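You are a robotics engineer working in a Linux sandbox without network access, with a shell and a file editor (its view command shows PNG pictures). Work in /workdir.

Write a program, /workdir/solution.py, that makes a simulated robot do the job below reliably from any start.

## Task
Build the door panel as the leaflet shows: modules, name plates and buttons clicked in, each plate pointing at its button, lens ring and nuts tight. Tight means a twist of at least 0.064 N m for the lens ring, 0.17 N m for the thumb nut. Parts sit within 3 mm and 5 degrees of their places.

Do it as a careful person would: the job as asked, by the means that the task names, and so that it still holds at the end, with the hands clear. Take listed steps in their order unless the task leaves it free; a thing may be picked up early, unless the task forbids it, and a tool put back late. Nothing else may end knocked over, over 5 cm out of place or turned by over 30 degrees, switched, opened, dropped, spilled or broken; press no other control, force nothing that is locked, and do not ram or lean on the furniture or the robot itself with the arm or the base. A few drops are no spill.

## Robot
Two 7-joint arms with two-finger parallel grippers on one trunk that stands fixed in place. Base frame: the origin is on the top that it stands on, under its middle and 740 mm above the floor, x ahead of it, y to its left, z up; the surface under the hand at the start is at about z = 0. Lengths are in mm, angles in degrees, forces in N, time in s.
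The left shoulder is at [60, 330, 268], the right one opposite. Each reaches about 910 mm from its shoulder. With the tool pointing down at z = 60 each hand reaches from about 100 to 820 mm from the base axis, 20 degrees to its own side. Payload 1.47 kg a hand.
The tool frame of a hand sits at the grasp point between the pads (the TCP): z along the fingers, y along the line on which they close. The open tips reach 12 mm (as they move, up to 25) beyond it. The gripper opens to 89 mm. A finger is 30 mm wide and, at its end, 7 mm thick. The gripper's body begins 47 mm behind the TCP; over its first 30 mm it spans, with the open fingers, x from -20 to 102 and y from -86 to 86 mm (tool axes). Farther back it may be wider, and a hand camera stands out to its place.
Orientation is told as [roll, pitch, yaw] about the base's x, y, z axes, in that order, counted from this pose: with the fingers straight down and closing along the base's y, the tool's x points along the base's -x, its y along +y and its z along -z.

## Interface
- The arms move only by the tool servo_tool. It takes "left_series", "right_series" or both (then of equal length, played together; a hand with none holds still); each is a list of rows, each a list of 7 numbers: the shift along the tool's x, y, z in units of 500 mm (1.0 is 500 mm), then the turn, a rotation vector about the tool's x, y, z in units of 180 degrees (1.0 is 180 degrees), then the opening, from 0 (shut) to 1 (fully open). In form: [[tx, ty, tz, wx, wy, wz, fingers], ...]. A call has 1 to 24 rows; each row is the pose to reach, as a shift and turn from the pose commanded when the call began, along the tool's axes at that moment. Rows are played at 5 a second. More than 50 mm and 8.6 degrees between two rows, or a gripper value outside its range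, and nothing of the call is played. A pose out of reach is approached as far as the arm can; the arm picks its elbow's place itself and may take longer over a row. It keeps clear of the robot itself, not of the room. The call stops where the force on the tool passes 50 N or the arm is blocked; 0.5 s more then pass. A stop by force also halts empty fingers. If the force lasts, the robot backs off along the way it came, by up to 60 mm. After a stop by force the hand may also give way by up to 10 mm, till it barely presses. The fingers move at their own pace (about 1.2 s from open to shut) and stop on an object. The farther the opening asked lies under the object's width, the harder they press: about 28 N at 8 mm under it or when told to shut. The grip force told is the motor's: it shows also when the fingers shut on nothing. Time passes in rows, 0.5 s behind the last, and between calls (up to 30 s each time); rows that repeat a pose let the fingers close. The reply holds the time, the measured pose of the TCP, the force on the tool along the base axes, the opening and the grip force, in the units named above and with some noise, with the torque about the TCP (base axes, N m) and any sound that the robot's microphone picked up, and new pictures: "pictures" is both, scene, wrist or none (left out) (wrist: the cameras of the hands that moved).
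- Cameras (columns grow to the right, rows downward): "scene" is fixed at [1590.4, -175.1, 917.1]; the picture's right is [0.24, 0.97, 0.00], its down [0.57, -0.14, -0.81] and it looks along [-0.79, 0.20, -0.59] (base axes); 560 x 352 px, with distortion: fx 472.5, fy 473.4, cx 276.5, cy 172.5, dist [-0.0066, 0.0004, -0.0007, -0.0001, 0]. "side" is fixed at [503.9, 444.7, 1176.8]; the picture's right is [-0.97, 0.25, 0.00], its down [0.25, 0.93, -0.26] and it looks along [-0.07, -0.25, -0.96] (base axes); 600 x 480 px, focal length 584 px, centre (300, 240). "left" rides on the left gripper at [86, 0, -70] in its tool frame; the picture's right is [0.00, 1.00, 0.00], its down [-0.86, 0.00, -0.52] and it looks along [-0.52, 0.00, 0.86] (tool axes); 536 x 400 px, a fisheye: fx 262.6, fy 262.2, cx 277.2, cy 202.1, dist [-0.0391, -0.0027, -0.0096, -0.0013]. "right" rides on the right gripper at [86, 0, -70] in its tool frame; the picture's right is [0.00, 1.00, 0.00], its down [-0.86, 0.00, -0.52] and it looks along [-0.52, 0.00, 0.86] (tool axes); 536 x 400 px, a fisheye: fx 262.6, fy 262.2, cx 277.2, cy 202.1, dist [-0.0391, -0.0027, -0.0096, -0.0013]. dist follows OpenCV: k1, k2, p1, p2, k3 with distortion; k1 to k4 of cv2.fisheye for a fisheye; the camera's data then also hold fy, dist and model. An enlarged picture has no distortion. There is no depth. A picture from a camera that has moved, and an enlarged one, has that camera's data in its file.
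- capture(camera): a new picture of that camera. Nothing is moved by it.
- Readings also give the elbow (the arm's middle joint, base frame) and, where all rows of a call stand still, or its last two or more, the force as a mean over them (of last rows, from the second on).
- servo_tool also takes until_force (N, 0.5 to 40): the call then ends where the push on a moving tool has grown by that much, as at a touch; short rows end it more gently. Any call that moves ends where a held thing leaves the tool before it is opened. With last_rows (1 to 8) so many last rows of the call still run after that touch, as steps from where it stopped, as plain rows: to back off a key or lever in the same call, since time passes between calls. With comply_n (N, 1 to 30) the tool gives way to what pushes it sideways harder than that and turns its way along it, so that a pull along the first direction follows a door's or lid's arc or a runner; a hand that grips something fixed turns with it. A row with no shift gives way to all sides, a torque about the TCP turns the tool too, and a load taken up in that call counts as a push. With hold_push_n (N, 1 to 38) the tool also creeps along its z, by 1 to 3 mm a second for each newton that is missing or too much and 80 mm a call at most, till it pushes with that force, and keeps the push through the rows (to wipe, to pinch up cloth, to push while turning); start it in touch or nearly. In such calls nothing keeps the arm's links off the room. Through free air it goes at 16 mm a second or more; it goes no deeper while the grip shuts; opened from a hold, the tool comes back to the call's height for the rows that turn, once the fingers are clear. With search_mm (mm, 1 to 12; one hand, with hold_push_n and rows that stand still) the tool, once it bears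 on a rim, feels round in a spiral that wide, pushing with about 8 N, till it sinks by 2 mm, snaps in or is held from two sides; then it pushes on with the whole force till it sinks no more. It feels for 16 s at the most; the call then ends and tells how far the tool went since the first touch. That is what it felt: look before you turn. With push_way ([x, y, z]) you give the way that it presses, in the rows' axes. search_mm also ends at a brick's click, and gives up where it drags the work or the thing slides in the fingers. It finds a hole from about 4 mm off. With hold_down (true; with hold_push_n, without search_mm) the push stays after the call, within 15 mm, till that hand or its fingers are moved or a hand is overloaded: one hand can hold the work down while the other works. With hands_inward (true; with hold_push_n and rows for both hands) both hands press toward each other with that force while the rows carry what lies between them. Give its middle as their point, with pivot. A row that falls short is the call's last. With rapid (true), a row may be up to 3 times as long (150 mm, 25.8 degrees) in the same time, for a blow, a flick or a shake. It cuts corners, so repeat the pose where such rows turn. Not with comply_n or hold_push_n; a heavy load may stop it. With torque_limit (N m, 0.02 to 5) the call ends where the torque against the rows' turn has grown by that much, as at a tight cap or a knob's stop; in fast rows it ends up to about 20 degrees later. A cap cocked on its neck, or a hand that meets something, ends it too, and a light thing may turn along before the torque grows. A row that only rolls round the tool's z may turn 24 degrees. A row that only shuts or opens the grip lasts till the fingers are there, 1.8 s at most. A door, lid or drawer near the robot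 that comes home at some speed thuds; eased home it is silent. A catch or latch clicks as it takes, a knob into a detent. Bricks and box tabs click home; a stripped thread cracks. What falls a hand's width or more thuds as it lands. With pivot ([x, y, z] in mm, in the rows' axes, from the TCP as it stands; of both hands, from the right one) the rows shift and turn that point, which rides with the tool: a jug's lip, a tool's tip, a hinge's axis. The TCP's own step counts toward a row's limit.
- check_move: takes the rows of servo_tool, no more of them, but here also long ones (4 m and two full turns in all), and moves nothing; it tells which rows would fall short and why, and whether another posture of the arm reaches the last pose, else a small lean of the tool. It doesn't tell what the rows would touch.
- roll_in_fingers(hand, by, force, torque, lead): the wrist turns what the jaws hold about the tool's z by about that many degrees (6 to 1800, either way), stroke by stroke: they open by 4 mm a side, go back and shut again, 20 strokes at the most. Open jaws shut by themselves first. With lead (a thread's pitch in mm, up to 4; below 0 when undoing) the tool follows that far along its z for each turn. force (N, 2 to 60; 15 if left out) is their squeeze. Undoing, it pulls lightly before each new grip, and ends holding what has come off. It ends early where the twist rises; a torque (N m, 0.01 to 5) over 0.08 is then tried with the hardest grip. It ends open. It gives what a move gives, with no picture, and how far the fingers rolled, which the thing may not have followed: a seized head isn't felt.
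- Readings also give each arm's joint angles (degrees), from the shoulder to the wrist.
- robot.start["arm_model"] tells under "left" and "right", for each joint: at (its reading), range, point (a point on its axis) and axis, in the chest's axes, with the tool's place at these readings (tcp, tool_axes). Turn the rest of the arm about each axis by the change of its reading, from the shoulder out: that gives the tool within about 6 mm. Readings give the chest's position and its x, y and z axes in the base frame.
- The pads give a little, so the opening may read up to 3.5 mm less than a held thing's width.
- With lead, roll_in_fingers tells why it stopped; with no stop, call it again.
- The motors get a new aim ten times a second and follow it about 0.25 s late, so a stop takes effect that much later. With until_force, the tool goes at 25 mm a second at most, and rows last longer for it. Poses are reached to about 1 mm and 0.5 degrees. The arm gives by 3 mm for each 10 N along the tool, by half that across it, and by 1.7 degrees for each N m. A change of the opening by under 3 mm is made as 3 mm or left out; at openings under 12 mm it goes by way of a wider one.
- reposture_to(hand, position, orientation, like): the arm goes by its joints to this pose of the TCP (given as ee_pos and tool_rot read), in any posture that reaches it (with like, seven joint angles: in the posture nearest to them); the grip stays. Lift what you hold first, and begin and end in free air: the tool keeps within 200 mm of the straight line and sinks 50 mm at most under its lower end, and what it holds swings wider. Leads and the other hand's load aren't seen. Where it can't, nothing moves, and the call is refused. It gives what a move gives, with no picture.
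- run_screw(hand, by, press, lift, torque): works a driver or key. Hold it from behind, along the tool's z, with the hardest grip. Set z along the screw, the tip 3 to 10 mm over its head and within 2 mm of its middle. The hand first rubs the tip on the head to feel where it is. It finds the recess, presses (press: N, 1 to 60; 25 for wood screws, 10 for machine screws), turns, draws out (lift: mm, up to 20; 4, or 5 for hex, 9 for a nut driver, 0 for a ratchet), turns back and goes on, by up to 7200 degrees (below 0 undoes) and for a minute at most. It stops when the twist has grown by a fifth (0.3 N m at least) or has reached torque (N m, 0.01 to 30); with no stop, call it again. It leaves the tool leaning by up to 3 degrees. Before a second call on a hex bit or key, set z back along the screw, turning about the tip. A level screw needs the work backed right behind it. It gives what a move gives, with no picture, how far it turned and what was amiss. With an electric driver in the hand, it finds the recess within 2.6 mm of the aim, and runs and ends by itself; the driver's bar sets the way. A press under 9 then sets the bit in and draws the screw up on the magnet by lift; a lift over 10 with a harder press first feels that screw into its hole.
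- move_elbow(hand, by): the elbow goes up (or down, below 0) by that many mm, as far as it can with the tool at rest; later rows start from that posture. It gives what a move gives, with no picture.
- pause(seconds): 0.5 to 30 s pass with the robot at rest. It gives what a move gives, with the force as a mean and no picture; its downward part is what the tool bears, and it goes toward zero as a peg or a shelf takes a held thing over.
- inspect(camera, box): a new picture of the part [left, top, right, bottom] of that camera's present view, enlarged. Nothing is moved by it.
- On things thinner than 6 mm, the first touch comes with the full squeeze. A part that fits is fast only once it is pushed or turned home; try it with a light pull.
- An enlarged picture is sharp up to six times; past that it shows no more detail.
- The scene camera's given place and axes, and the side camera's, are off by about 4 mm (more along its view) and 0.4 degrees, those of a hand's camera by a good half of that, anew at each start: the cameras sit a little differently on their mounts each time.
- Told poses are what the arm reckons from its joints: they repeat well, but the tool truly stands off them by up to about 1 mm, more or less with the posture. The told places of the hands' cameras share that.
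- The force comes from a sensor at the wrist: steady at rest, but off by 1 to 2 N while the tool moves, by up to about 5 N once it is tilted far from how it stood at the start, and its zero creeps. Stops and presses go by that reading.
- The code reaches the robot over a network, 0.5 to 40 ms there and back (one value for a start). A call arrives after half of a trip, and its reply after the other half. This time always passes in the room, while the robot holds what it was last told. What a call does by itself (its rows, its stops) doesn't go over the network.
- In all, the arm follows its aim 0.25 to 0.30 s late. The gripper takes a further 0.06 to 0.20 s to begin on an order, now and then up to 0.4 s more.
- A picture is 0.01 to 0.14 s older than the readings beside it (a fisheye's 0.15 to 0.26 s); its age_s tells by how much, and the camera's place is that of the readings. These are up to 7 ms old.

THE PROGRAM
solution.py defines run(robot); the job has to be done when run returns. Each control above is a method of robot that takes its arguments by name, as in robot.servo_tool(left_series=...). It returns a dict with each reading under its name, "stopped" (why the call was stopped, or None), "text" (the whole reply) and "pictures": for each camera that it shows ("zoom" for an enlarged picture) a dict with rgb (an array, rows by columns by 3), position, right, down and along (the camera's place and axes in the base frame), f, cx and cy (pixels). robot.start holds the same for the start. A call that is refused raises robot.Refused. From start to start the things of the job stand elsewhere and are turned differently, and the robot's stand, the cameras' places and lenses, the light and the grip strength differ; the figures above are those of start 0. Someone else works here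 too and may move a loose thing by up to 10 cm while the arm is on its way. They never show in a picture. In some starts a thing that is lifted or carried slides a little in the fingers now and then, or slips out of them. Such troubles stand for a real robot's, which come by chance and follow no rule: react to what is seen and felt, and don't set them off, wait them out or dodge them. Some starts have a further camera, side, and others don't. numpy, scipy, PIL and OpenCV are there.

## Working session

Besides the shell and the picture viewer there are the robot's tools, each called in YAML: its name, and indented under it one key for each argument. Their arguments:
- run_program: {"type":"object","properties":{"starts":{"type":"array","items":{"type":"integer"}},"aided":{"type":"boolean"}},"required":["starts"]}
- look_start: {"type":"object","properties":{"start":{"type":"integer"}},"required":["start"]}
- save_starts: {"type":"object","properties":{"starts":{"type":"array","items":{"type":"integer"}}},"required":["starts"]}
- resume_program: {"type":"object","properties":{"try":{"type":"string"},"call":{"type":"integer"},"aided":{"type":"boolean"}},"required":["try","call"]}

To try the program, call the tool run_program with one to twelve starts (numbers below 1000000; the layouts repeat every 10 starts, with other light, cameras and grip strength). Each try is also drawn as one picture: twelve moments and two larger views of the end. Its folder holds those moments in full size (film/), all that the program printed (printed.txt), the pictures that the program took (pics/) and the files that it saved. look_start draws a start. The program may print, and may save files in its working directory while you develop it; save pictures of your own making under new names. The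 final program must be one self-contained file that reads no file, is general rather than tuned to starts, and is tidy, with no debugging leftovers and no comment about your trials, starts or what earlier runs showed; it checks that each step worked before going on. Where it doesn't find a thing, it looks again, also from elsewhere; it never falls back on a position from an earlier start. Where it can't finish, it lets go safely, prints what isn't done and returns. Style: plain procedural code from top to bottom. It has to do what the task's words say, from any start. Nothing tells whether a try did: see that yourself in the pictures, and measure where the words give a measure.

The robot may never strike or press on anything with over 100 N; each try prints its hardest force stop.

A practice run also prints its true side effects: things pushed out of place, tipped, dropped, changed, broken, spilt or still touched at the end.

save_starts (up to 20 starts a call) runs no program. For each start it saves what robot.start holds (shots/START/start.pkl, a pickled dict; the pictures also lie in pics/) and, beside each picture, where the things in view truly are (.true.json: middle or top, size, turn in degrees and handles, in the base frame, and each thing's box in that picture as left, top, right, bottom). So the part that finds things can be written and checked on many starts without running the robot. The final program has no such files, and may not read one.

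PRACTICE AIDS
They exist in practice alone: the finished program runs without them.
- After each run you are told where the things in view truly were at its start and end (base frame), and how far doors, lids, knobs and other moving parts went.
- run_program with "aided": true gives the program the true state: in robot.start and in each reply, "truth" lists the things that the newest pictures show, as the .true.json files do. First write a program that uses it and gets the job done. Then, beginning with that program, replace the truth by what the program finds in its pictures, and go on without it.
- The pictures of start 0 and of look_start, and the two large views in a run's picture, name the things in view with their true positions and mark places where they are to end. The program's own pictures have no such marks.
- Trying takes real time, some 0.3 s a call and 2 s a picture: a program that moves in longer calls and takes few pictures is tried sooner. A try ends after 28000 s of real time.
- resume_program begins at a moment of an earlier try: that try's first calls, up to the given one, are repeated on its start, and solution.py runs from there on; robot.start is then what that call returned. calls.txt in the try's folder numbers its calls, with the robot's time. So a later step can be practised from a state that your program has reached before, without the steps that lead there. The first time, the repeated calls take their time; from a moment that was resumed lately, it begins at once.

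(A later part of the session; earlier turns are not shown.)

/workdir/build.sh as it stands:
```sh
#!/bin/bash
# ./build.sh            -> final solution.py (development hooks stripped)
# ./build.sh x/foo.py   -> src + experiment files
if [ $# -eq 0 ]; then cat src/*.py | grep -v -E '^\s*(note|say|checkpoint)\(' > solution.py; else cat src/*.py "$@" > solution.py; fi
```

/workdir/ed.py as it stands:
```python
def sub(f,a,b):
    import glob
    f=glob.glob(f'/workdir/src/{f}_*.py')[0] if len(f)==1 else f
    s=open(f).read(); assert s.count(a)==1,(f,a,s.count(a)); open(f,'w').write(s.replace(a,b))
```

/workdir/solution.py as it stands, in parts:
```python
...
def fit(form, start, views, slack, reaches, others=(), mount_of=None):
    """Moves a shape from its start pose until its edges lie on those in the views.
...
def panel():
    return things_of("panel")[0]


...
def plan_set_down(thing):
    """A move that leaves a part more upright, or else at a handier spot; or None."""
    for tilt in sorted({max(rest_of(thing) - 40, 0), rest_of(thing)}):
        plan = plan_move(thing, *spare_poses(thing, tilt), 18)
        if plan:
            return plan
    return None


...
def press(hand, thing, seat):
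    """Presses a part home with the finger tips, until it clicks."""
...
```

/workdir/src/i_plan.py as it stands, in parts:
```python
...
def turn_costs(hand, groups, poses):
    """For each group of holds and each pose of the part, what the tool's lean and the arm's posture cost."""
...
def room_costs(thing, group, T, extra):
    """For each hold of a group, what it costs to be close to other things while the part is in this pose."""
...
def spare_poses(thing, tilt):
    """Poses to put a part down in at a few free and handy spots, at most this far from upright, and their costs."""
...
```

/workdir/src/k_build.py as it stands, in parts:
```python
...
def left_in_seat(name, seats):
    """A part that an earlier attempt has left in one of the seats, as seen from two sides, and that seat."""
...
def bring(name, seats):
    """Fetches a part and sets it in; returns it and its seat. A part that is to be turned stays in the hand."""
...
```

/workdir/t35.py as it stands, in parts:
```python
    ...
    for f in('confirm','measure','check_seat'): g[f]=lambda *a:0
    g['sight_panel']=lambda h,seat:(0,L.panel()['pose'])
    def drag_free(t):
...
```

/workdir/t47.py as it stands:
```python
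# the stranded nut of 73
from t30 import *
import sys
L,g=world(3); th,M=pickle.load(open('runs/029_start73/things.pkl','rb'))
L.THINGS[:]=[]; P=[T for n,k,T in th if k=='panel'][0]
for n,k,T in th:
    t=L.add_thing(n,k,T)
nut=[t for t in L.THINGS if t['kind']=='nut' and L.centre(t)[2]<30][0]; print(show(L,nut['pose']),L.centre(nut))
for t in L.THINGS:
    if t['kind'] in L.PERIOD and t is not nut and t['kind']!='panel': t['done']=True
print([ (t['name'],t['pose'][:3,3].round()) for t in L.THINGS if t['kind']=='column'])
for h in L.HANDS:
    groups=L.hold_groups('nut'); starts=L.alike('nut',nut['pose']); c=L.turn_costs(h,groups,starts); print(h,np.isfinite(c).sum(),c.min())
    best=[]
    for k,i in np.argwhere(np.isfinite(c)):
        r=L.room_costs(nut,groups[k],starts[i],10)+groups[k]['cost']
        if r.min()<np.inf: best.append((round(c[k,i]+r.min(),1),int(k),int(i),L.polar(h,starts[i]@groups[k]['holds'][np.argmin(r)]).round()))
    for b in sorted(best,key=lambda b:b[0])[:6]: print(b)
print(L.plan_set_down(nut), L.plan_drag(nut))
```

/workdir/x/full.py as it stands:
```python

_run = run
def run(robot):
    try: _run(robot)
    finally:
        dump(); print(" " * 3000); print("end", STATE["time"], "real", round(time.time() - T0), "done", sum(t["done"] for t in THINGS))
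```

```bash
cd /workdir && cat >> t47.py <<'EOF'
for tilt in (140,180):
    G,E=L.spare_poses(nut,tilt); print(tilt,len(G),np.unique(G[:,:2,3].round(-1),axis=0),E.min(),E.max())
    c=L.turn_costs('right',[groups[10],groups[15]],G)+E; print(c.min(1))
    for k,kk in enumerate((10,15)):
        j=np.argmin(c[k]); print(L.room_costs(nut,groups[kk],G[j],6).round(1), L.room_costs(nut,groups[kk],starts[(7,17)[k]],10).round(1))
EOF
python3 t47.py | tail -32
```

```text
 [440.  80.]
 [450.  70.]
 [450.  80.]] 0.0 6.212500553090294
[inf inf]
[inf inf inf inf inf inf inf inf inf inf inf inf inf inf inf inf inf inf inf inf inf inf inf inf inf inf inf inf inf inf inf inf inf inf inf inf inf inf inf inf inf inf inf inf inf inf inf inf inf
 inf inf inf inf inf inf inf inf inf inf inf inf inf inf inf inf inf inf inf inf inf inf inf inf inf inf inf inf inf inf inf inf inf inf inf inf inf inf inf] [1.3 inf inf inf inf inf inf inf inf inf 1.3 inf inf inf inf inf inf inf inf inf 1.3 inf inf inf inf inf inf inf inf inf inf inf inf inf inf inf inf inf inf inf inf inf inf inf inf inf inf inf inf
 inf inf inf inf inf inf inf inf inf inf inf inf inf inf inf inf inf inf inf inf inf inf inf inf inf inf inf inf inf inf inf inf inf inf inf inf inf inf inf]
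[inf inf inf inf inf inf inf inf inf inf inf inf inf inf inf inf inf inf inf inf inf inf inf inf inf inf inf inf inf inf inf inf inf inf inf inf inf inf inf inf inf inf inf inf inf inf inf inf inf
 inf inf inf inf inf inf inf inf inf inf inf inf inf inf inf inf inf inf inf inf inf inf inf inf inf inf inf inf inf inf inf inf inf inf inf inf inf inf inf] [inf inf inf inf inf inf inf inf inf inf inf inf inf inf inf inf inf inf inf inf inf inf inf inf inf inf inf inf inf inf inf inf inf inf inf inf inf inf inf inf inf inf inf inf inf inf inf inf inf
 inf inf inf inf inf inf inf inf inf inf inf inf inf inf inf inf inf inf inf 0.8 1.3 inf inf inf inf inf inf inf inf 0.3 0.8 1.4 inf inf inf inf inf inf inf]
180 162 [[240. 160.]
 [240. 170.]
 [250. 150.]
 [250. 160.]
 [250. 170.]
 [370. 170.]
 [370. 180.]
 [380. 170.]
 [380. 180.]
 [430.  70.]
 [430.  80.]
 [440.  70.]
 [440.  80.]
 [450.  70.]
 [450.  80.]] 0.0 12.212500553090294
[12.99829715 15.11632315]
[0.  0.  0.1 0.6 1.4 inf inf inf inf inf 0.  0.3 0.7 1.5 inf inf inf inf inf inf 0.6 1.1 inf inf inf inf inf inf inf inf 1.5 inf inf inf inf inf inf inf inf inf inf inf inf inf inf inf inf inf inf
 inf inf inf inf inf inf inf inf inf inf inf inf inf inf inf inf inf inf inf inf inf inf inf inf inf inf inf inf inf inf inf inf inf inf inf inf inf inf inf] [1.3 inf inf inf inf inf inf inf inf inf 1.3 inf inf inf inf inf inf inf inf inf 1.3 inf inf inf inf inf inf inf inf inf inf inf inf inf inf inf inf inf inf inf inf inf inf inf inf inf inf inf inf
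 inf inf inf inf inf inf inf inf inf inf inf inf inf inf inf inf inf inf inf inf inf inf inf inf inf inf inf inf inf inf inf inf inf inf inf inf inf inf inf]
[inf inf inf inf inf inf inf inf inf inf inf inf inf inf inf inf inf inf inf inf inf inf inf inf inf inf inf inf inf inf inf inf inf inf inf inf inf inf inf inf inf inf inf inf inf inf inf inf inf
 inf inf inf inf inf inf inf inf inf inf inf inf inf inf inf inf inf inf inf 0.8 1.3 inf inf inf inf inf inf inf inf 0.  0.2 0.5 1.1 inf inf inf inf inf inf] [inf inf inf inf inf inf inf inf inf inf inf inf inf inf inf inf inf inf inf inf inf inf inf inf inf inf inf inf inf inf inf inf inf inf inf inf inf inf inf inf inf inf inf inf inf inf inf inf inf
 inf inf inf inf inf inf inf inf inf inf inf inf inf inf inf inf inf inf inf 0.8 1.3 inf inf inf inf inf inf inf inf 0.3 0.8 1.4 inf inf inf inf inf inf inf]
```

```bash
cd /workdir && python3 - <<'EOF'
from ed import sub
sub('i','*spare_poses(thing, tilt), 18)','*spare_poses(thing, tilt), 18 + tilt / 15)')
sub('/workdir/t35.py',"g['sight_panel']=lambda h,seat:(0,L.panel()['pose'])","g['seat_view']=lambda *a:0; g['panel_seen']=lambda *a:L.panel()['pose']")
EOF
(for s in 6 7 9 0; do python3 t35.py $s > /tmp/m$s.txt 2>&1 & done; wait; tail -n 4 /tmp/m6.txt /tmp/m7.txt /tmp/m9.txt /tmp/m0.txt); nproc; ./build.sh x/dbg.py x/full.py; python3 -m pyflakes solution.py 2>&1 | head
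```

```text
==> /tmp/m6.txt <==
== 6
  sim 774 calls 276 cpu 107

==> /tmp/m7.txt <==
== 7
  sim 798 calls 278 cpu 100

==> /tmp/m9.txt <==
== 9
  sim 751 calls 270 cpu 105

==> /tmp/m0.txt <==
== 0
   drag green plate right
  sim 729 calls 254 cpu 102
2
python3.13: No module named pyflakes
```

run_program:
  starts: [76,77,79,80]

```text
start 76: the program ran to its end; ended at 1383 s after 690 calls; force stops 1, the hardest at 77 N; side effects: none; picture: runs/030_start76/film.png
truly, at the start (base frame, mm): side rail middle [333.0, 146.0, 23.0], turned 138.0 degrees; end block middle [350.0, 321.0, 10.0], turned -137.0 degrees; side rail middle [641.0, -44.0, 23.0], turned -76.0 degrees; end block middle [500.0, 155.0, 13.0], turned -146.0 degrees; camera module middle [458.0, -393.0, 18.0], turned -147.0 degrees; speaker module middle [791.0, -363.0, 15.0], turned -176.0 degrees; reader module middle [640.0, -227.0, 23.0], turned 91.0 degrees; lens ring middle [728.0, -247.0, 14.0], turned 135.0 degrees; white name plate middle [139.0, 145.0, 16.0], turned -43.0 degrees; call button middle [283.0, 106.0, 16.0], turned 135.0 degrees; yellow name plate middle [237.0, 60.0, 16.0], turned 135.0 degrees; call button middle [240.0, 149.0, 16.0], turned 135.0 degrees; green name plate middle [182.0, 93.0, 16.0], turned -103.0 degrees; call button middle [180.0, 208.0, 16.0], turned -148.0 degrees; thumb nut middle [223.0, 258.0, 16.0], turned 135.0 degrees; thumb nut middle [196.0, 317.0, 8.0], turned 117.0 degrees
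truly, at the end (base frame, mm): side rail middle [400.0, -96.0, 53.0], turned 135.0 degrees; end block middle [524.0, -169.0, 48.0], turned -45.0 degrees; side rail middle [450.0, -46.0, 53.0], turned -45.0 degrees; end block middle [326.0, 27.0, 48.0], turned 135.0 degrees; camera module middle [496.0, -143.0, 38.0], turned 134.0 degrees; speaker module middle [459.0, -106.0, 35.0], turned 135.0 degrees; reader module middle [429.0, -74.0, 35.0], turned -45.0 degrees; lens ring middle [496.0, -143.0, 56.0], turned -11.0 degrees; white name plate middle [405.0, -37.0, 46.0], turned 135.0 degrees; call button middle [362.0, -32.0, 46.0], turned 16.0 degrees; yellow name plate middle [381.0, -13.0, 46.0], turned 135.0 degrees; call button middle [338.0, -8.0, 46.0], turned -144.0 degrees; green name plate middle [357.0, 11.0, 46.0], turned 135.0 degrees; call button middle [386.0, -56.0, 46.0], turned -83.0 degrees; thumb nut middle [323.0, 31.0, 66.0], turned 107.0 degrees; thumb nut middle [526.0, -173.0, 66.0], turned 28.0 degrees
                                                                                                                                                                                                                                                                                                                                                                                                                                                                                                                                                                                                                                                                                                                                                                                                                                                                                                                                                                                                                                                                                                                                                                                                                                                                                                                                                                                                    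                                                                                                                                                                                                                                                                                                                                                                                                                                                                                                                                                                                                                                                                                                                                                                                                                                                                                                                                                                                                                                                                                                                                                                  
end 1382.8 real 1702 done 16

start 77: the program ran to its end; ended at 1547 s after 765 calls; force stops 0; side effects: none; picture: runs/030_start77/film.png
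truly, at the start (base frame, mm): side rail middle [494.0, 70.0, 23.0], turned 135.0 degrees; end block middle [444.0, 246.0, 18.0], turned -61.0 degrees; side rail middle [572.0, 110.0, 23.0], turned 112.0 degrees; end block middle [291.0, 303.0, 18.0], turned 135.0 degrees; camera module middle [580.0, -191.0, 26.0], turned 135.0 degrees; speaker module middle [635.0, -242.0, 23.0], turned -100.0 degrees; reader module middle [753.0, -88.0, 23.0], turned 122.0 degrees; lens ring middle [690.0, -161.0, 14.0], turned 45.0 degrees; white name plate middle [69.0, 124.0, 8.0], turned 36.0 degrees; call button middle [271.0, 182.0, 16.0], turned -165.0 degrees; yellow name plate middle [293.0, 141.0, 16.0], turned -70.0 degrees; call button middle [240.0, 219.0, 16.0], turned 135.0 degrees; green name plate middle [182.0, 182.0, 16.0], turned 63.0 degrees; call button middle [203.0, 291.0, 16.0], turned -154.0 degrees; thumb nut middle [221.0, 344.0, 16.0], turned 45.0 degrees; thumb nut middle [243.0, 382.0, 16.0], turned -15.0 degrees
truly, at the end (base frame, mm): side rail middle [450.0, 25.0, 53.0], turned -45.0 degrees; end block middle [522.0, -98.0, 48.0], turned -45.0 degrees; side rail middle [399.0, -24.0, 53.0], turned 135.0 degrees; end block middle [326.0, 99.0, 48.0], turned 135.0 degrees; camera module middle [496.0, -72.0, 38.0], turned 134.0 degrees; speaker module middle [459.0, -35.0, 35.0], turned 135.0 degrees; reader module middle [428.0, -3.0, 35.0], turned -45.0 degrees; lens ring middle [496.0, -72.0, 56.0], turned -94.0 degrees; white name plate middle [404.0, 34.0, 46.0], turned 135.0 degrees; call button middle [337.0, 63.0, 46.0], turned -103.0 degrees; yellow name plate middle [380.0, 58.0, 46.0], turned 135.0 degrees; call button middle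 [385.0, 15.0, 46.0], turned 35.0 degrees; green name plate middle [356.0, 83.0, 46.0], turned 135.0 degrees; call button middle [361.0, 39.0, 46.0], turned -91.0 degrees; thumb nut middle [322.0, 102.0, 66.0], turned -4.0 degrees; thumb nut middle [526.0, -102.0, 66.0], turned -45.0 degrees
                                                                                                                                                                                                                                                                                                                                                                                                                                                                                                                                                                                                                                                                                                                                                                                                                                                                                                                                                                                                                                                                                                                                                                                                                                                                                                                                                                                                                                                                                                                                                                                                                                                                                                                                                                                                                                                                                                                                                                                                                                                                                                                                                                                           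                                                                                                                                                                                                                                                                                                                                                                           
end 1546.7 real 1992 done 16

start 79: the program ran to its end; ended at 1781 s after 859 calls; force stops 0; side effects: none; picture: runs/030_start79/film.png
truly, at the start (base frame, mm): side rail middle [494.0, 0.0, 23.0], turned 135.0 degrees; end block middle [403.0, 152.0, 18.0], turned -57.0 degrees; side rail middle [634.0, 16.0, 20.0], turned -60.0 degrees; end block middle [375.0, 252.0, 17.0], turned 167.0 degrees; camera module middle [601.0, -271.0, 26.0], turned -95.0 degrees; speaker module middle [685.0, -437.0, 15.0], turned -50.0 degrees; reader module middle [749.0, -152.0, 23.0], turned -77.0 degrees; lens ring middle [716.0, -257.0, 14.0], turned 22.0 degrees; white name plate middle [101.0, 193.0, 12.0], turned 77.0 degrees; call button middle [285.0, 127.0, 16.0], turned -154.0 degrees; yellow name plate middle [237.0, 60.0, 16.0], turned 135.0 degrees; call button middle [220.0, 161.0, 16.0], turned -171.0 degrees; green name plate middle [103.0, -15.0, 8.0], turned -16.0 degrees; call button middle [193.0, 221.0, 16.0], turned -114.0 degrees; thumb nut middle [223.0, 258.0, 16.0], turned 135.0 degrees; thumb nut middle [207.0, 390.0, 8.0], turned 118.0 degrees
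truly, at the end (base frame, mm): side rail middle [400.0, -96.0, 53.0], turned 135.0 degrees; end block middle [326.0, 28.0, 48.0], turned 135.0 degrees; side rail middle [450.0, -47.0, 53.0], turned -45.0 degrees; end block middle [522.0, -170.0, 48.0], turned -45.0 degrees; camera module middle [496.0, -143.0, 38.0], turned -46.0 degrees; speaker module middle [459.0, -106.0, 35.0], turned -45.0 degrees; reader module middle [429.0, -74.0, 35.0], turned 135.0 degrees; lens ring middle [496.0, -143.0, 56.0], turned 71.0 degrees; white name plate middle [405.0, -37.0, 46.0], turned 135.0 degrees; call button middle [338.0, -8.0, 46.0], turned -72.0 degrees; yellow name plate middle [381.0, -13.0, 46.0], turned 135.0 degrees; call button middle [362.0, -32.0, 46.0], turned -91.0 degrees; green name plate middle [357.0, 11.0, 46.0], turned 135.0 degrees; call button middle [386.0, -56.0, 46.0], turned 127.0 degrees; thumb nut middle [323.0, 31.0, 66.0], turned 107.0 degrees; thumb nut middle [526.0, -173.0, 66.0], turned -1.0 degrees
                                                                                                                                                                                                                                                                                                                                                                                                                                                                                                                                                                                                                                                                                                                                                                                                                                                                                                                                                                                                                                                                                                                                                                                                                                                                                                                                                                                                     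                                                                                                                                                                                                                                                                                                                                                                                                                                                                                                                                                                                                                                                                                                                                                                                                                                                                                                                                                                                                                                                                                                                                                                 
end 1780.7 real 2279 done 16

start 80: the program ran to its end; ended at 1369 s after 677 calls; force stops 0; side effects: none; picture: runs/030_start80/film.png
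truly, at the start (base frame, mm): side rail middle [494.0, 70.0, 23.0], turned 135.0 degrees; end block middle [174.0, 449.0, 10.0], turned -173.0 degrees; side rail middle [603.0, 110.0, 20.0], turned 147.0 degrees; end block middle [403.0, 329.0, 10.0], turned -125.0 degrees; camera module middle [550.0, -264.0, 24.0], turned -177.0 degrees; speaker module middle [724.0, -294.0, 19.0], turned 144.0 degrees; reader module middle [625.0, -130.0, 23.0], turned 138.0 degrees; lens ring middle [718.0, -204.0, 14.0], turned 111.0 degrees; white name plate middle [146.0, 177.0, 16.0], turned 90.0 degrees; call button middle [300.0, 153.0, 16.0], turned 153.0 degrees; yellow name plate middle [237.0, 131.0, 16.0], turned 135.0 degrees; call button middle [244.0, 186.0, 16.0], turned 96.0 degrees; green name plate middle [85.0, 6.0, 8.0], turned 23.0 degrees; call button middle [167.0, 259.0, 16.0], turned -46.0 degrees; thumb nut middle [211.0, 317.0, 16.0], turned -88.0 degrees; thumb nut middle [236.0, 356.0, 16.0], turned 149.0 degrees
truly, at the end (base frame, mm): side rail middle [400.0, -25.0, 53.0], turned 135.0 degrees; end block middle [524.0, -99.0, 48.0], turned -45.0 degrees; side rail middle [449.0, 24.0, 53.0], turned -45.0 degrees; end block middle [326.0, 98.0, 48.0], turned 135.0 degrees; camera module middle [496.0, -72.0, 38.0], turned 135.0 degrees; speaker module middle [459.0, -35.0, 35.0], turned 135.0 degrees; reader module middle [428.0, -3.0, 35.0], turned 135.0 degrees; lens ring middle [496.0, -72.0, 56.0], turned -46.0 degrees; white name plate middle [405.0, 34.0, 46.0], turned 135.0 degrees; call button middle [337.0, 63.0, 46.0], turned 75.0 degrees; yellow name plate middle [381.0, 58.0, 46.0], turned 135.0 degrees; call button middle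 [361.0, 39.0, 46.0], turned 156.0 degrees; green name plate middle [357.0, 82.0, 46.0], turned 135.0 degrees; call button middle [385.0, 15.0, 46.0], turned 33.0 degrees; thumb nut middle [322.0, 102.0, 66.0], turned -134.0 degrees; thumb nut middle [526.0, -102.0, 66.0], turned 138.0 degrees
                                                                                                                                                                                                                                                                                                                                                                                                                                                                                                                                                                                                                                                                                                                                                                                                                                                                                                                                                                                                                                                                                                                                                                                                                                                                                                                                                                                                                                                                                                                                                                                                                                                                                                                                                                                                                                                                                                                                                                                                                                                                                                                                                                                         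                                                                                                                                                                                                                                                                                                                                                                             
end 1369.0 real 1773 done 16
```

```bash
cd /workdir && cp solution.py old/sol_030.py; for s in 76 77; do echo == $s; ./lg.py runs/030_start$s | grep -v -E "^(camera|speaker|reader|ring|rail|block|nut|button|\w+ plate) t=.*c[0-3]\.[0-9] .*\]( \+S)?( R[0-9.]+)*$" | grep -v -E "^ ?[0-9]+ (camera|speaker|reader|ring|rail|block|nut|button|\w+ plate) 0\.[4-9]"; done
```

```text
== 76
   reposture off left [117. -21. -92.] [22. 1. 0.] [ 38. 1. -16.] False
   182 speaker 0.75 d[ 790.7 -363.8 0. ] r[ 0. -0. -175.6]
   182 reader 0.74 d[ 640.1 -227.4 8. ] r[ 0. -0. -89.2]
   182 camera 0.63 d[ 458.1 -393.6 0. ] r[ -0. -0. -146.5]
   182 block 0.56 d[494.2 151.7 4.5] r[ -18.6 -5.1 -145.4]
   182 block 0.52 d[345.5 318.4 0. ] r[ 0. -0. -137.]
   182 rail 0.48 d[332.1 146.3 8. ] r[ 0. 0. 138.1]
   217 rail 0.44 d[640.5 -44.4 7.9] r[ 0.1 -0.2 -76.1]
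   287 ring 0.66 d[ 728.3 -247.5 8. ] r[ -0. -0. -45.]
   287 button 0.54 d[179.5 208.2 7.5] r[ -0. 0. 135.]
   287 nut 0.53 d[222.5 258.3 8. ] r[ -0. 0. 134.8]
   287 nut 0.53 d[196. 317.1 0. ] r[ 0. 0. 134.9]
   287 white plate 0.51 d[139.3 145.8 8. ] r[ -0. -0. -42.5]
   287 button 0.51 d[282.4 105.1 7.5] r[ -0. 0. 134.9]
   287 button 0.49 d[240.3 147.4 7.5] r[ -0. 0. 134.9]
   287 green plate 0.49 d[181.8 93.5 8. ] r[ -0. 0. -103.]
   287 yellow plate 0.47 d[236.3 61.2 8. ] r[ -0. 0. 134.8]
   341 in hand 0.56 d[-0.2 -0.2 4.3] r[-0.1 2.9 0.1]
speaker t=360 right c4.0 w54 A[ -3 724 43 2 -15 7] B[ 30 456 67 -15 -4 -75]
   reposture REFUSED right [ 153. -12. -116.] [36. 5. 0.] True 122.0
!! STOP 401.3 servo_tool {} heard: snap | stops so far: 1, the hardest at 77 N | stopped in row 2 (right hand): the force on the tool passed its limit at 77 N (the readin
ring t=445 right c4.2 w29 A[ 7 675 40 -8 -13 -32] B[ 34 569 40 13 -7 61]
   778 confirm 0.38 d[ 1.3 0.7 -0. ] r[ 0. -0. 0.] +S
nut t=975 right c0.1 w23 A[ 75 610 38 0 0 -100] B[ 54 447 92 0 0 -99] +S?d[-0.7 -0.3  5.3 R140.0 R1.0
end 1382.8 real 1702 done 16
== 77
   173 reader 0.72 d[753.9 -88.4 9.1] r[ 0.1 0.1 -57.7]
   173 speaker 0.69 d[ 635.7 -241.6 8. ] r[ -0. -0. -100.5]
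   173 camera 0.58 d[ 580.7 -190.8 8. ] r[ -0. 0. 135.]
   173 block 0.54 d[287.5 306.3 8. ] r[ -0. 0. 134.9]
   173 rail 0.54 d[495.2 70.4 8. ] r[ 0. 0. 134.8]
   173 block 0.51 d[444.2 241. 7.5] r[ -9.7 3.8 -61.3]
   173 rail 0.42 d[572.8 110.2 7.9] r[ -0.4 -0.9 111.7]
   260 button 0.55 d[240.6 219.3 7.5] r[ -0. 0. -45.2]
   260 button 0.55 d[203.4 290.5 7.5] r[ 0. 0. 134.9]
   260 yellow plate 0.54 d[293.4 140.9 8. ] r[ -0. 0. -70.1]
   260 white plate 0.54 d[ 69. 123.9 0. ] r[-0. 0. 36.]
   260 nut 0.53 d[244.1 381.6 8.8] r[ -0.1 -0. 135.1]
   260 green plate 0.51 d[182.2 182.7 8. ] r[-0. 0. 62.4]
   260 button 0.50 d[271.2 183. 7.5] r[ 0. 0. 135.2]
   260 nut 0.50 d[221.4 344.1 8. ] r[ -0. -0. 134.7]
   260 ring 0.46 d[ 690.6 -161.1 8. ] r[ 0. 0. 135.1]
reader t=362 left c5.9 w54 A[-31 801 53 -14 -27 153] B[-42 508 68 1 30 -3]
yellow plate t=561 left c5.6 w18 A[-41 296 44 0 0 60] B[-39 422 75 0 0 -96]
rail: the rail slipped out of the fingers
   847 rail 0.41 d[494.5 68.9 8. ] r[ -0. 0. 134.8]
rail t=847 left c0.4 w3 A[-24 554 50 1 0 -45] B[-47 492 80 0 0 2] +S?d[ 1.   0.5 -1.8
   reposture off left [101. -12. -91.] [8. 0. 0.] [ 24. 0. -16.] False
   refused: right 23 (row 23: the arm would meet the other arm; short by 16.0 mm and 3.0 degrees; no clear [ -6. -33.   9. 11
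   (+2 refused)
nut: the right hand finds no free way
   1033 grip -10.30 d[-0.1 -0.6 -0.4] r[0. 0.4 0. ]
nut: the fingers did not close on the nut
   1058 nut 0.53 d[182.3 253.5 8. ] r[ 0. 0. 135.1]
end 1546.7 real 1992 done 16
```

```bash
cd /workdir && for s in 79 80; do echo == $s; ./lg.py runs/030_start$s | grep -v -E "^(camera|speaker|reader|ring|rail|block|nut|button|\w+ plate) t=.*c[0-3]\.[0-9] .*\]( \+S)?( R[0-9.]+)*$" | grep -v -E "^ ?[0-9]+ (camera|speaker|reader|ring|rail|block|nut|button|\w+ plate) 0\.[4-9]"; done; grep -h "STOP" runs/030_start*/printed.txt | cut -c1-600
```

```text
== 79
   213 camera 0.73 d[ 601.4 -270.8 8. ] r[ 0. -0. -94.7]
   213 speaker 0.68 d[ 685.4 -435.9 0. ] r[ -0. -0. -49.7]
   213 reader 0.66 d[ 749. -152.3 9.7] r[ -0.3 0. -77.4]
   213 block 0.62 d[406. 148.7 7.8] r[ 0.1 -0.2 -57.4]
   213 block 0.59 d[369.3 252. 7.3] r[ 7.4 10.8 166.7]
   213 rail 0.57 d[495. 0.6 8. ] r[ 0. 0. 135.]
   213 rail 0.44 d[634.5 16.3 5.6] r[ -0.9 -1.8 -60.1]
   288 white plate 0.65 d[102.2 191.6 4.2] r[-16.5 -1.8 78. ]
   288 button 0.62 d[192.8 221.2 7.5] r[ 0. -0. -44.8]
   288 nut 0.61 d[222.1 257. 8. ] r[ -0. -0. 135.]
   288 ring 0.61 d[ 716.5 -256.5 8. ] r[ 0. -0. -44.7]
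   288 button 0.57 d[219.9 160.6 7.5] r[ -0. 0. 135.2]
   288 green plate 0.56 d[103. -14.7 0. ] r[ -0. -0. -15.7]
   288 button 0.56 d[285. 126.8 7.5] r[ -0. 0. 135.1]
   288 yellow plate 0.53 d[236.8 60.4 8. ] r[ 0. 0. 135.2]
   288 nut 0.52 d[206.7 389.6 0. ] r[ -0. 0. 135.1]
camera: the fingers met something on the way to the camera
   345 confirm 0.06 d[ 0.3 -1.1 -0. ] r[-0. 0. 1.]
camera: the camera is not where it was
   357 camera 0.75 d[ 656.1 -257.7 8. ] r[ 0. 0. 89.5]
camera t=357 right c5.6 w52 A[ 7 619 50 0 0 -7] B[ 24 493 65 0 0 21] +S
!! LEANT servo_tool the right upper arm leant on something, up to 6 N [67.0, -27.3, -110.9, 72.6, -25.4, 96.1, 15.6] [-8.1, 38.1, -2.0, 81.1, 1.3, 60.9, 39.5]
reader t=443 right c4.1 w36 A[ 14 706 45 -1 -15 -2] B[ 15 616 43 -14 -5 -70]
   reposture REFUSED right [11. 41. 5.] [ 164. -50. -135.] False 124.0
reader: the right arm has no room to take the reader
reader t=453 right c6.3 w36 A[ 15 699 47 -1 -30 179] B[ 15 609 45 -23 -19 130]
reader: the reader slipped out of the fingers
   508 reader 0.74 d[ 655.1 -193.1 8. ] r[-0. 0. 51.3]
reader t=508 right c4.1 w54 A[ 12 604 52 9 -12 -141] B[ 36 447 67 -15 -2 99]
   reposture REFUSED right [ 136. -24. -109.] [23. 8. 0.] True 128.0 R699.0 R1.0
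green plate t=743 right c5.7 w30 A[ 82 318 35 15 -2 -98] B[ 49 453 74 -15 1 86] +S
button: the fingers met something on the way to the button
   refused: right 6 (row 2: the arm would meet the other arm; short by 0.0 mm and 4.0 degrees; another po [ 69.  25.   8. 103
   (+2 refused) +S
block: the block slipped out of the fingers
   1041 block 0.55 d[378.9 255.4 6.5] r[ 5.7 9.3 163.3]
block: the block slipped out of the fingers
   1086 block 0.44 d[498.6 90. 9.6] r[-1.7 1.7 56.5]
nut: the fingers met something on the way to the nut
nut: the nut does not get tight R2.0 R48.0
end 1780.7 real 2279 done 16
== 80
   177 reader 0.74 d[ 625.3 -129.9 8. ] r[ -0. 0. 137.8]
   177 block 0.71 d[169.9 448.3 0. ] r[ 0. -0. -173.2]
   177 camera 0.68 d[ 551.8 -261.1 6.1] r[ 11.2 10.5 -175.5]
   177 speaker 0.66 d[ 721.9 -291.4 4.4] r[ 12.8 -7.1 143.6]
   177 rail 0.55 d[494.6 70.2 8. ] r[ 0. 0. 134.7]
   177 block 0.50 d[400.6 325.2 0. ] r[ 0. -0. -125.]
   177 rail 0.36 d[601.6 109. 3.8] r[ 6. 9.1 146.7]
   238 ring 0.66 d[ 718.3 -203.6 8. ] r[ 0. 0. 134.8]
   238 nut 0.59 d[210.9 316.4 8. ] r[ -0. 0. 134.7]
   238 nut 0.56 d[236.6 355.9 8. ] r[ -0. 0. 134.9]
   238 white plate 0.55 d[146.1 177.8 7.4] r[ 0.8 -1.3 89.3]
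   238 button 0.54 d[167. 258.8 7.5] r[ 0. 0. 135.2]
   238 yellow plate 0.54 d[236.7 130.7 8. ] r[ 0. 0. 135.]
   238 button 0.53 d[243.9 186. 7.5] r[ 0. 0. 135.]
   238 button 0.53 d[299.8 152.6 7.5] r[ 0. 0. 135.5]
   238 green plate 0.46 d[85.1 5.9 0. ] r[-0. 0. 23.2]
   576 green plate 0.44 d[112.8 55. 0. ] r[-0. 0. 23.]
green plate t=576 right c4.1 w30 A[ 81 392 33 0 0 -58] B[ 55 509 72 0 0 80]
block t=847 left c5.8 w32 A[ 51 173 40 -21 21 45] B[-44 635 82 30 0 -91]
nut: the fingers met something on the way to the nut
!! STOP 1268.1 roll_in_fingers {'hand': 'right', 'by': 1800, 'torque': 0.27, 'lead': 1.0} fingers rolled: 93.0 | strokes: 3 | stopped: it turns too hard, or the strokes s R10.0 R1.0
end 1369.0 real 1773 done 16
!! STOP 401.3 servo_tool {} heard: snap | stops so far: 1, the hardest at 77 N | stopped in row 2 (right hand): the force on the tool passed its limit at 77 N (the readings are from after the stop); the commanded pose is now the measured one [0.1, 0.4, 0.3] [-1.2, -0.5, 1.7]
!! STOP 1268.1 roll_in_fingers {'hand': 'right', 'by': 1800, 'torque': 0.27, 'lead': 1.0} fingers rolled: 93.0 | strokes: 3 | stopped: it turns too hard, or the strokes slip, at about 0.24 N m [0.5, -0.6, -0.4] [0.6, 0.9, -0.4]
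```

```bash
cd /workdir && ./lg.py runs/030_start76 375 405 | cut -c1-150; echo; ./lg.py runs/030_start79 1200 1800 | grep -v -E "panel|confirm|grip|in hand" | cut -c1-170; echo; ./lg.py runs/030_start80 1100 1400 | grep -v -E "panel|confirm|grip|in hand" | cut -c1-170
```

```text
   378 in hand 0.55 d[-0. -0.1 -0. ] r[-0. -0.4 -0. ]
   378 panel 0.58 d[-0.4 0.4 0.6] r[-0. -0. -0.1]
   383 touch 0.00 d[ 0.3 -0.1 7.8] r[ 0.1 -0. 0. ] row 13 : TOUCH F[0.3, 0.6, -4.3]
   391 panel 0.56 d[-0.8 0.4 0.4] r[-0. 0. -0.1]
   391 seated 0.59 d[ 0.1 -0. 8.1] r[0.3 0.5 0.2]
   393 press 0.00 d[-0.3 0.6 -9. ] r[0.1 0.1 0.4] F[0.5, 0.0, 1.4]
   394 press 0.00 d[-0.3 -0. -8.3] r[0.2 0.1 0.4] F[-1.0, -0.4, 5.5]
   395 press 0.00 d[-0.1 -0.9 -6.5] r[ 0.2 -0. 0.3] F[0.4, 1.3, 6.7]
   396 press 0.00 d[-0.1 -1.1 -6.1] r[ 0.1 -0. 0.4] F[-3.8, -1.1, 13.7]
   397 press 0.00 d[-0.1 -1.1 -6. ] r[0.2 0.1 0.5] F[-5.8, -1.7, 19.3]
   398 press 0.00 d[-0.1 -1.1 -5.8] r[0.3 0.1 0.5] F[-5.9, -2.4, 22.8]
   399 press 0.00 d[-0. -1.1 -5.5] r[0.5 0.1 0.4] F[-6.8, -3.2, 27.7]
   400 press 0.00 d[ 0.1 -1.2 -4. ] r[0.6 0.1 0.4] F[-7.1, -4.0, 31.4]
   400 press 0.00 d[-0. -1.1 -3.9] r[0.8 0.1 0.4] F[-7.2, -3.9, 34.7]
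!! STOP 401.3 servo_tool {} heard: snap | stops so far: 1, the hardest at 77 N | stopped in row 2 (right hand): the force on the tool passed its limit
reader t=403 right c2.0 w54 A[ 10 589 49 0 0 81] B[ 35 448 65 0 0 -80]

   1227 roll 0.00 d[ 0.1 0.3 -3.8] r[ 0.6 0. -100.8] fingers rolled: 1000.0 | strokes: 7 F[-1.4, -0.4, -1.0]
   1288 roll 0.00 d[ 0.1 0. -5.2] r[ 0.5 -0.8 -101.1] fingers rolled: 900.0 | strokes: 6 F[-0.9, -0.4, -1.1]
   1323 roll 0.00 d[ 0.1 0. -6. ] r[ 0. 0. 36.5] fingers rolled: 266.0 | strokes: 4 | stopped: TIGHT F[-0.9, -0.4, -1.5]
   1335 roll 0.00 d[-0.1 0.1 -6.1] r[ 0.2 0.1 34.1] fingers rolled: 1.0 | strokes: 2 | stopped: TIGHT F[-0.9, -0.6, -1.4]
   1338 seated 0.42 d[ 0. -0. 0.] r[0. 0. 0.]
nut t=1338 left c3.1 w23 A[ 22 162 34 4 30 -7] B[-30 354 42 -21 21 45]
nut t=1371 right c0.1 w23 A[ 58 570 38 0 0 -43] B[ 19 493 92 0 0 -104]
   1401 touch 0.00 d[0.1 0.3 5.6] r[0. 0.1 0.3] row 7 : TOUCH F[-1.0, -0.9, -1.2]
   1461 roll 0.00 d[-0.3 -0.3 -3.2] r[ 0.1 -1.1 -60.2] fingers rolled: 960.0 | strokes: 6 F[-0.8, -0.6, -1.5]
   1521 roll 0.00 d[-0.8 0.1 -5.3] r[ -0.7 -0.9 -60.4] fingers rolled: 900.0 | strokes: 6 F[-1.2, -0.7, -1.4]
   1565 roll 0.00 d[-0.4 -0.2 -5.4] r[-0.7 -0.6 24.6] fingers rolled: 321.0 | strokes: 5 | stopped: TIGHT F[-0.9, -0.4, -1.4]
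   1573 roll 0.00 d[-0.5 -0.2 -5.4] r[ -0.4 -0.9 -35.5] fingers rolled: 60.0 | strokes: 1 F[-0.5, -0.3, -1.2]
   1640 roll 0.00 d[-0.9 0.5 -7.1] r[ -0.1 0. 105.1] fingers rolled: 564.0 | strokes: 8 | stopped: TIGHT F[-0.5, -0.4, -1.5]
   1658 roll 0.00 d[-0.5 0.2 -7.5] r[-0.1 -0.1 44.6] fingers rolled: 60.0 | strokes: 3 F[-0.3, -0.4, -1.5]
   1727 roll 0.00 d[ -1. 0.1 -10.2] r[ 0.1 0.5 99.6] fingers rolled: 644.0 | strokes: 9 | stopped: TIGHT F[-0.4, -1.2, -1.5]
   1735 roll 0.00 d[ -0.9 0.1 -10.1] r[-0.1 0.3 39.5] fingers rolled: 60.0 | strokes: 1 F[-0.7, -0.4, -1.2]
nut: the nut does not get tight
   1741 seated 0.47 d[0. 0. 0.4] r[-0.1 0.1 -0. ]
   1760 roll 0.00 d[-0.4 0.1 -0.2] r[-0.2 -0. -3. ] fingers rolled: 2.0 | strokes: 2 | stopped: TIGHT F[-0.8, -0.3, -1.5]
   1776 roll 0.00 d[-0.3 0.6 -0.3] r[ 0.1 -0.1 -38.6] fingers rolled: 48.0 | strokes: 2 | stopped: TIGHT F[-0.2, -0.5, -1.3]
   1778 seated 0.38 d[ 0.1 -0. -0.4] r[0. 0. 0.]
end 1780.7 real 2279 done 16

   1119 touch 0.00 d[0. 0.2 5.9] r[0.1 0.2 0. ] row 7 : TOUCH F[0.2, 1.6, -0.4]
   1183 roll 0.00 d[ 0.1 -1. -2.9] r[-0.1 -0.2 59.5] fingers rolled: 1200.0 | strokes: 7 F[0.4, 0.3, -0.2]
   1243 roll 0.00 d[-0.7 -1.4 -5.5] r[-0.3 0.4 59. ] fingers rolled: 900.0 | strokes: 6 F[0.4, 0.7, -0.1]
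!! STOP 1268.1 roll_in_fingers {'hand': 'right', 'by': 1800, 'torque': 0.27, 'lead': 1.0} fingers rolled: 93.0 | strokes: 3 | stopped: it turns too hard, or the strokes s
   1268 roll 0.00 d[-0.1 -0.3 -6.2] r[ -0. 1. 144.] fingers rolled: 93.0 | strokes: 3 | stopped: it turns too hard, or the strokes slip, at about 0.24 N m F[0.6, 0.9, -0.
   1339 roll 0.00 d[-0.4 -0.9 -6.9] r[ -0.7 -0.9 -148.1] fingers rolled: 438.0 | strokes: 8 F[0.4, -0.5, -0.6]
   1351 roll 0.00 d[-0.4 -0.3 -6.9] r[ -0.7 -0.8 -158.9] fingers rolled: 10.0 | strokes: 2 | stopped: TIGHT F[0.5, 0.7, -0.6]
   1362 roll 0.00 d[-0.1 -0.2 -7. ] r[ -0.6 -0.8 -162.5] fingers rolled: 1.0 | strokes: 2 | stopped: TIGHT F[0.8, 0.7, -0.7]
   1365 seated 0.40 d[-0. 0. 0.4] r[ 0. -0.1 0. ]
end 1369.0 real 1773 done 16
```

```bash
cd /workdir && grep -h " press " runs/030_start7[79]/printed.txt | awk '{print}' | sed -E 's/r\[[^]]*\]//; s/ +/ /g' | cut -c1-100 | head -60; grep -n -B3 "met something" runs/030_start79/printed.txt runs/030_start80/printed.txt | cut -c1-170 | sed 's/runs.030_//'
```

```text
 319 press 0.00 d[-0.7 -0.6 -5.9] F[-1.6, -0.2, 2.8]
 320 press 0.00 d[-0.7 -0.7 -5.6] F[-2.5, -0.5, 7.4]
 322 press 0.00 d[-0.2 -1.6 -4.6] F[-3.5, -1.3, 12.1]
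 322 press 0.00 d[-0.3 -1.8 -4.5] F[-2.8, -1.9, 14.6]
 324 press 1.00 d[-0.3 -0.6 0.3] heard: snap F[-4.3, -2.7, 14.7]
 356 press 0.00 d[-0. -0.6 -5.6] F[0.1, 0.6, 1.0]
 357 press 0.00 d[ 0.1 -0.8 -5.3] F[-2.8, -1.8, 7.6]
 358 press 0.00 d[ 0.3 -1.2 -4.8] F[-2.5, -1.0, 10.3]
 359 press 0.00 d[ 0.3 -1.7 -3.7] F[-2.7, -1.0, 14.2]
 360 press 1.00 d[ 0.3 -0.8 -0.5] heard: snap F[-2.3, -2.1, 13.8]
 408 press 0.00 d[-0.4 -0. -8.8] F[-0.5, 0.3, -0.1]
 409 press 0.00 d[ 0.3 0.3 -8.2] F[-2.0, 1.7, 4.9]
 410 press 0.00 d[ 0.3 0.3 -8.2] F[-2.6, 2.2, 8.9]
 410 press 0.00 d[ 0.3 0.3 -8. ] F[-4.9, 4.2, 14.8]
 411 press 0.00 d[ 0.3 -0.4 -3.9] F[-2.0, 2.2, 11.1]
 412 press 1.00 d[ 0.2 -0.3 -0.6] heard: snap F[-1.9, 1.0, 10.1]
 413 press 1.00 d[0.2 0.1 0.1] F[-2.6, 1.7, 14.6]
 555 press 0.00 d[ 0.8 -0.4 -1.5] F[-0.1, 0.2, -0.4]
 556 press 0.00 d[ 1.4 -0.4 -1.1] F[-0.6, -0.2, 4.4]
 557 press 0.00 d[ 1.5 -0.5 -1. ] F[-2.7, -2.1, 9.0]
 558 press 0.00 d[ 1.5 -0.5 -1. ] F[-3.5, -3.3, 14.1]
 559 press 0.00 d[ 1.6 -0.6 -0.8] F[-5.7, -5.3, 19.8]
 560 press 1.00 d[ 1.1 -0.5 0.3] heard: snap F[-6.3, -6.5, 23.7]
 601 press 0.00 d[ 0.1 -0.4 -0.9] F[0.1, -0.1, 2.5]
 602 press 0.00 d[ 0.1 -0.9 -0.7] F[-4.3, 3.3, 11.5]
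 603 press 0.00 d[-0.1 -0.9 -0.6] F[-5.0, 4.1, 16.2]
 604 press 1.00 d[-0.2 -0.4 0.6] heard: snap F[-5.9, 5.3, 21.5]
 653 press 0.00 d[-0.2 -0. -2. ] F[-0.5, 0.2, -0.3]
 654 press 0.00 d[ 0.9 -0.3 -1.1] F[-1.4, -0.8, 4.3]
 655 press 0.00 d[ 0.9 -0.4 -1. ] F[-2.3, -2.9, 9.7]
 656 press 0.00 d[ 1. -0.6 -0.8] F[-4.0, -5.8, 16.4]
 657 press 0.00 d[ 1. -0.6 -0.6] F[-5.0, -5.9, 22.0]
 658 press 1.00 d[ 0.5 -0.5 0.4] heard: snap F[-4.4, -6.4, 25.0]
 698 press 0.00 d[ 0.3 -0.3 -2.1] F[-0.8, -0.4, 3.3]
 699 press 0.00 d[ 0.4 -0.4 -1.9] F[-3.0, -0.8, 8.8]
 700 press 1.00 d[-0.3 -0.7 -0.8] heard: snap F[-4.4, -4.0, 14.3]
 743 press 0.00 d[ 1.3 -0.3 -1.9] F[-0.1, 0.7, 2.3]
 744 press 0.00 d[ 1.4 -0.5 -1.8] F[-0.8, -0.6, 8.4]
 745 press 0.00 d[ 1.5 -0.7 -1.7] F[-3.8, -2.7, 15.5]
 746 press 0.00 d[ 1.6 -0.9 -1.5] F[-4.9, -4.3, 21.8]
 746 press 1.00 d[ 1.3 -0.8 -0.8] heard: snap F[-5.6, -6.1, 27.1]
 794 press 0.00 d[ 0.5 0.4 -2. ] F[-1.1, -0.3, 2.7]
 795 press 0.00 d[ 0.9 0.1 -1.9] F[-1.5, -1.2, 8.0]
 796 press 0.00 d[ 1.3 -0.3 -2. ] F[-3.5, -4.5, 15.7]
 797 press 0.00 d[ 1.3 -0.3 -1.9] F[-4.9, -5.5, 21.8]
 798 press 1.00 d[ 0.6 -0.1 -0.8] heard: snap F[-5.8, -7.1, 26.9]
 388 press 0.00 d[ 0. -0.4 -6.4] F[-1.2, -0.4, 2.4]
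 389 press 0.00 d[-0.1 -0.3 -6. ] F[-4.2, -1.7, 7.9]
 390 press 0.00 d[-0.2 -0.4 -5.7] F[-4.4, -1.7, 11.6]
 391 press 0.00 d[-0. 0.9 -3.8] F[-3.8, -1.8, 13.3]
 393 press 0.00 d[-0.1 1. -3.3] F[-4.3, -2.4, 18.1]
 394 press 1.00 d[0.2 1.3 0.2] heard: snap F[-1.9, -2.0, 15.3]
 433 press 0.00 d[ 0.1 -0.6 -10.2] F[-0.1, 0.5, 0.3]
 434 press 0.00 d[ 0.4 -0.9 -9.2] F[-1.5, -0.5, 4.7]
 435 press 0.00 d[ 0.3 -1.4 -7. ] F[-1.2, 0.2, 4.9]
 436 press 0.00 d[ 0.4 -1.9 -5.9] F[-2.1, -0.4, 9.0]
 436 press 0.00 d[ 0.3 -1.9 -5.7] F[-4.5, -0.1, 14.1]
 437 press 0.00 d[ 0.3 -2.1 -5.4] F[-7.5, -1.8, 20.3]
 438 press 0.00 d[ 0.1 -2. -5.3] F[-8.0, -4.2, 26.0]
 439 press 0.00 d[ 0.3 -1.9 -4.7] F[-7.0, -1.8, 28.0]
start79/printed.txt-16-   288 nut 0.52 d[206.7 389.6   0. ] r[ -0.    0.  135.1] 
start79/printed.txt-17-camera t=288 real=378 right c2.0 w54 tip[-12.3   0.   18.7] A[   5  542   49    0    0 -100] B[ 22 480  64   0   0 -67]
start79/printed.txt-18-   331 confirm 0.75 d[ 0.3 -0.1  0. ] r[-0.  -0.   0.2] 
start79/printed.txt:19:camera: the fingers met something on the way to the camera
--
start79/printed.txt-145-   786 press 1.00 d[0.4 0.3 0.3] r[-0.3  0.3  0.1] heard: snap F[-6.4, -6.0, 24.2]
start79/printed.txt-146-button t=787 real=928 right c0.8 w16 tip[3.  0.  7.6] A[ 76 565  41   0   0  59] B[ 40 423  72   0   0  15]
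start79/printed.txt-147-   793 confirm 0.56 d[ 0.   0.6 -0. ] r[ 0. -0.  0.] 
start79/printed.txt:148:button: the fingers met something on the way to the button
--
start79/printed.txt-235-   1130 seated 0.38 d[-0.1 -0.1  1.1] r[-0.2 -0.1  0.3] 
start79/printed.txt-236-nut t=1130 real=1319 right c0.1 w23 tip[-0.   0.   4.6] A[ 75 609  38   0   0  80] B[ 54 447  92   0   0 -99]
start79/printed.txt-237-   1134 confirm 0.45 d[0.3 2.2 0. ] r[0. 0. 0.] 
start79/printed.txt:238:nut: the fingers met something on the way to the nut
--
start80/printed.txt-203-   1085 seated 0.40 d[ 0.  -0.  -0.1] r[ 0.1 -0.   0. ] 
start80/printed.txt-204-nut t=1085 real=1342 right c2.2 w23 tip[-0.   0.   4.6] A[ 76 708  38   0   0  99] B[ 26 519  92   0   0 109]
start80/printed.txt-205-   1092 confirm 0.53 d[0.3 0.5 0. ] r[ 0. -0.  0.] 
start80/printed.txt:206:nut: the fingers met something on the way to the nut
```

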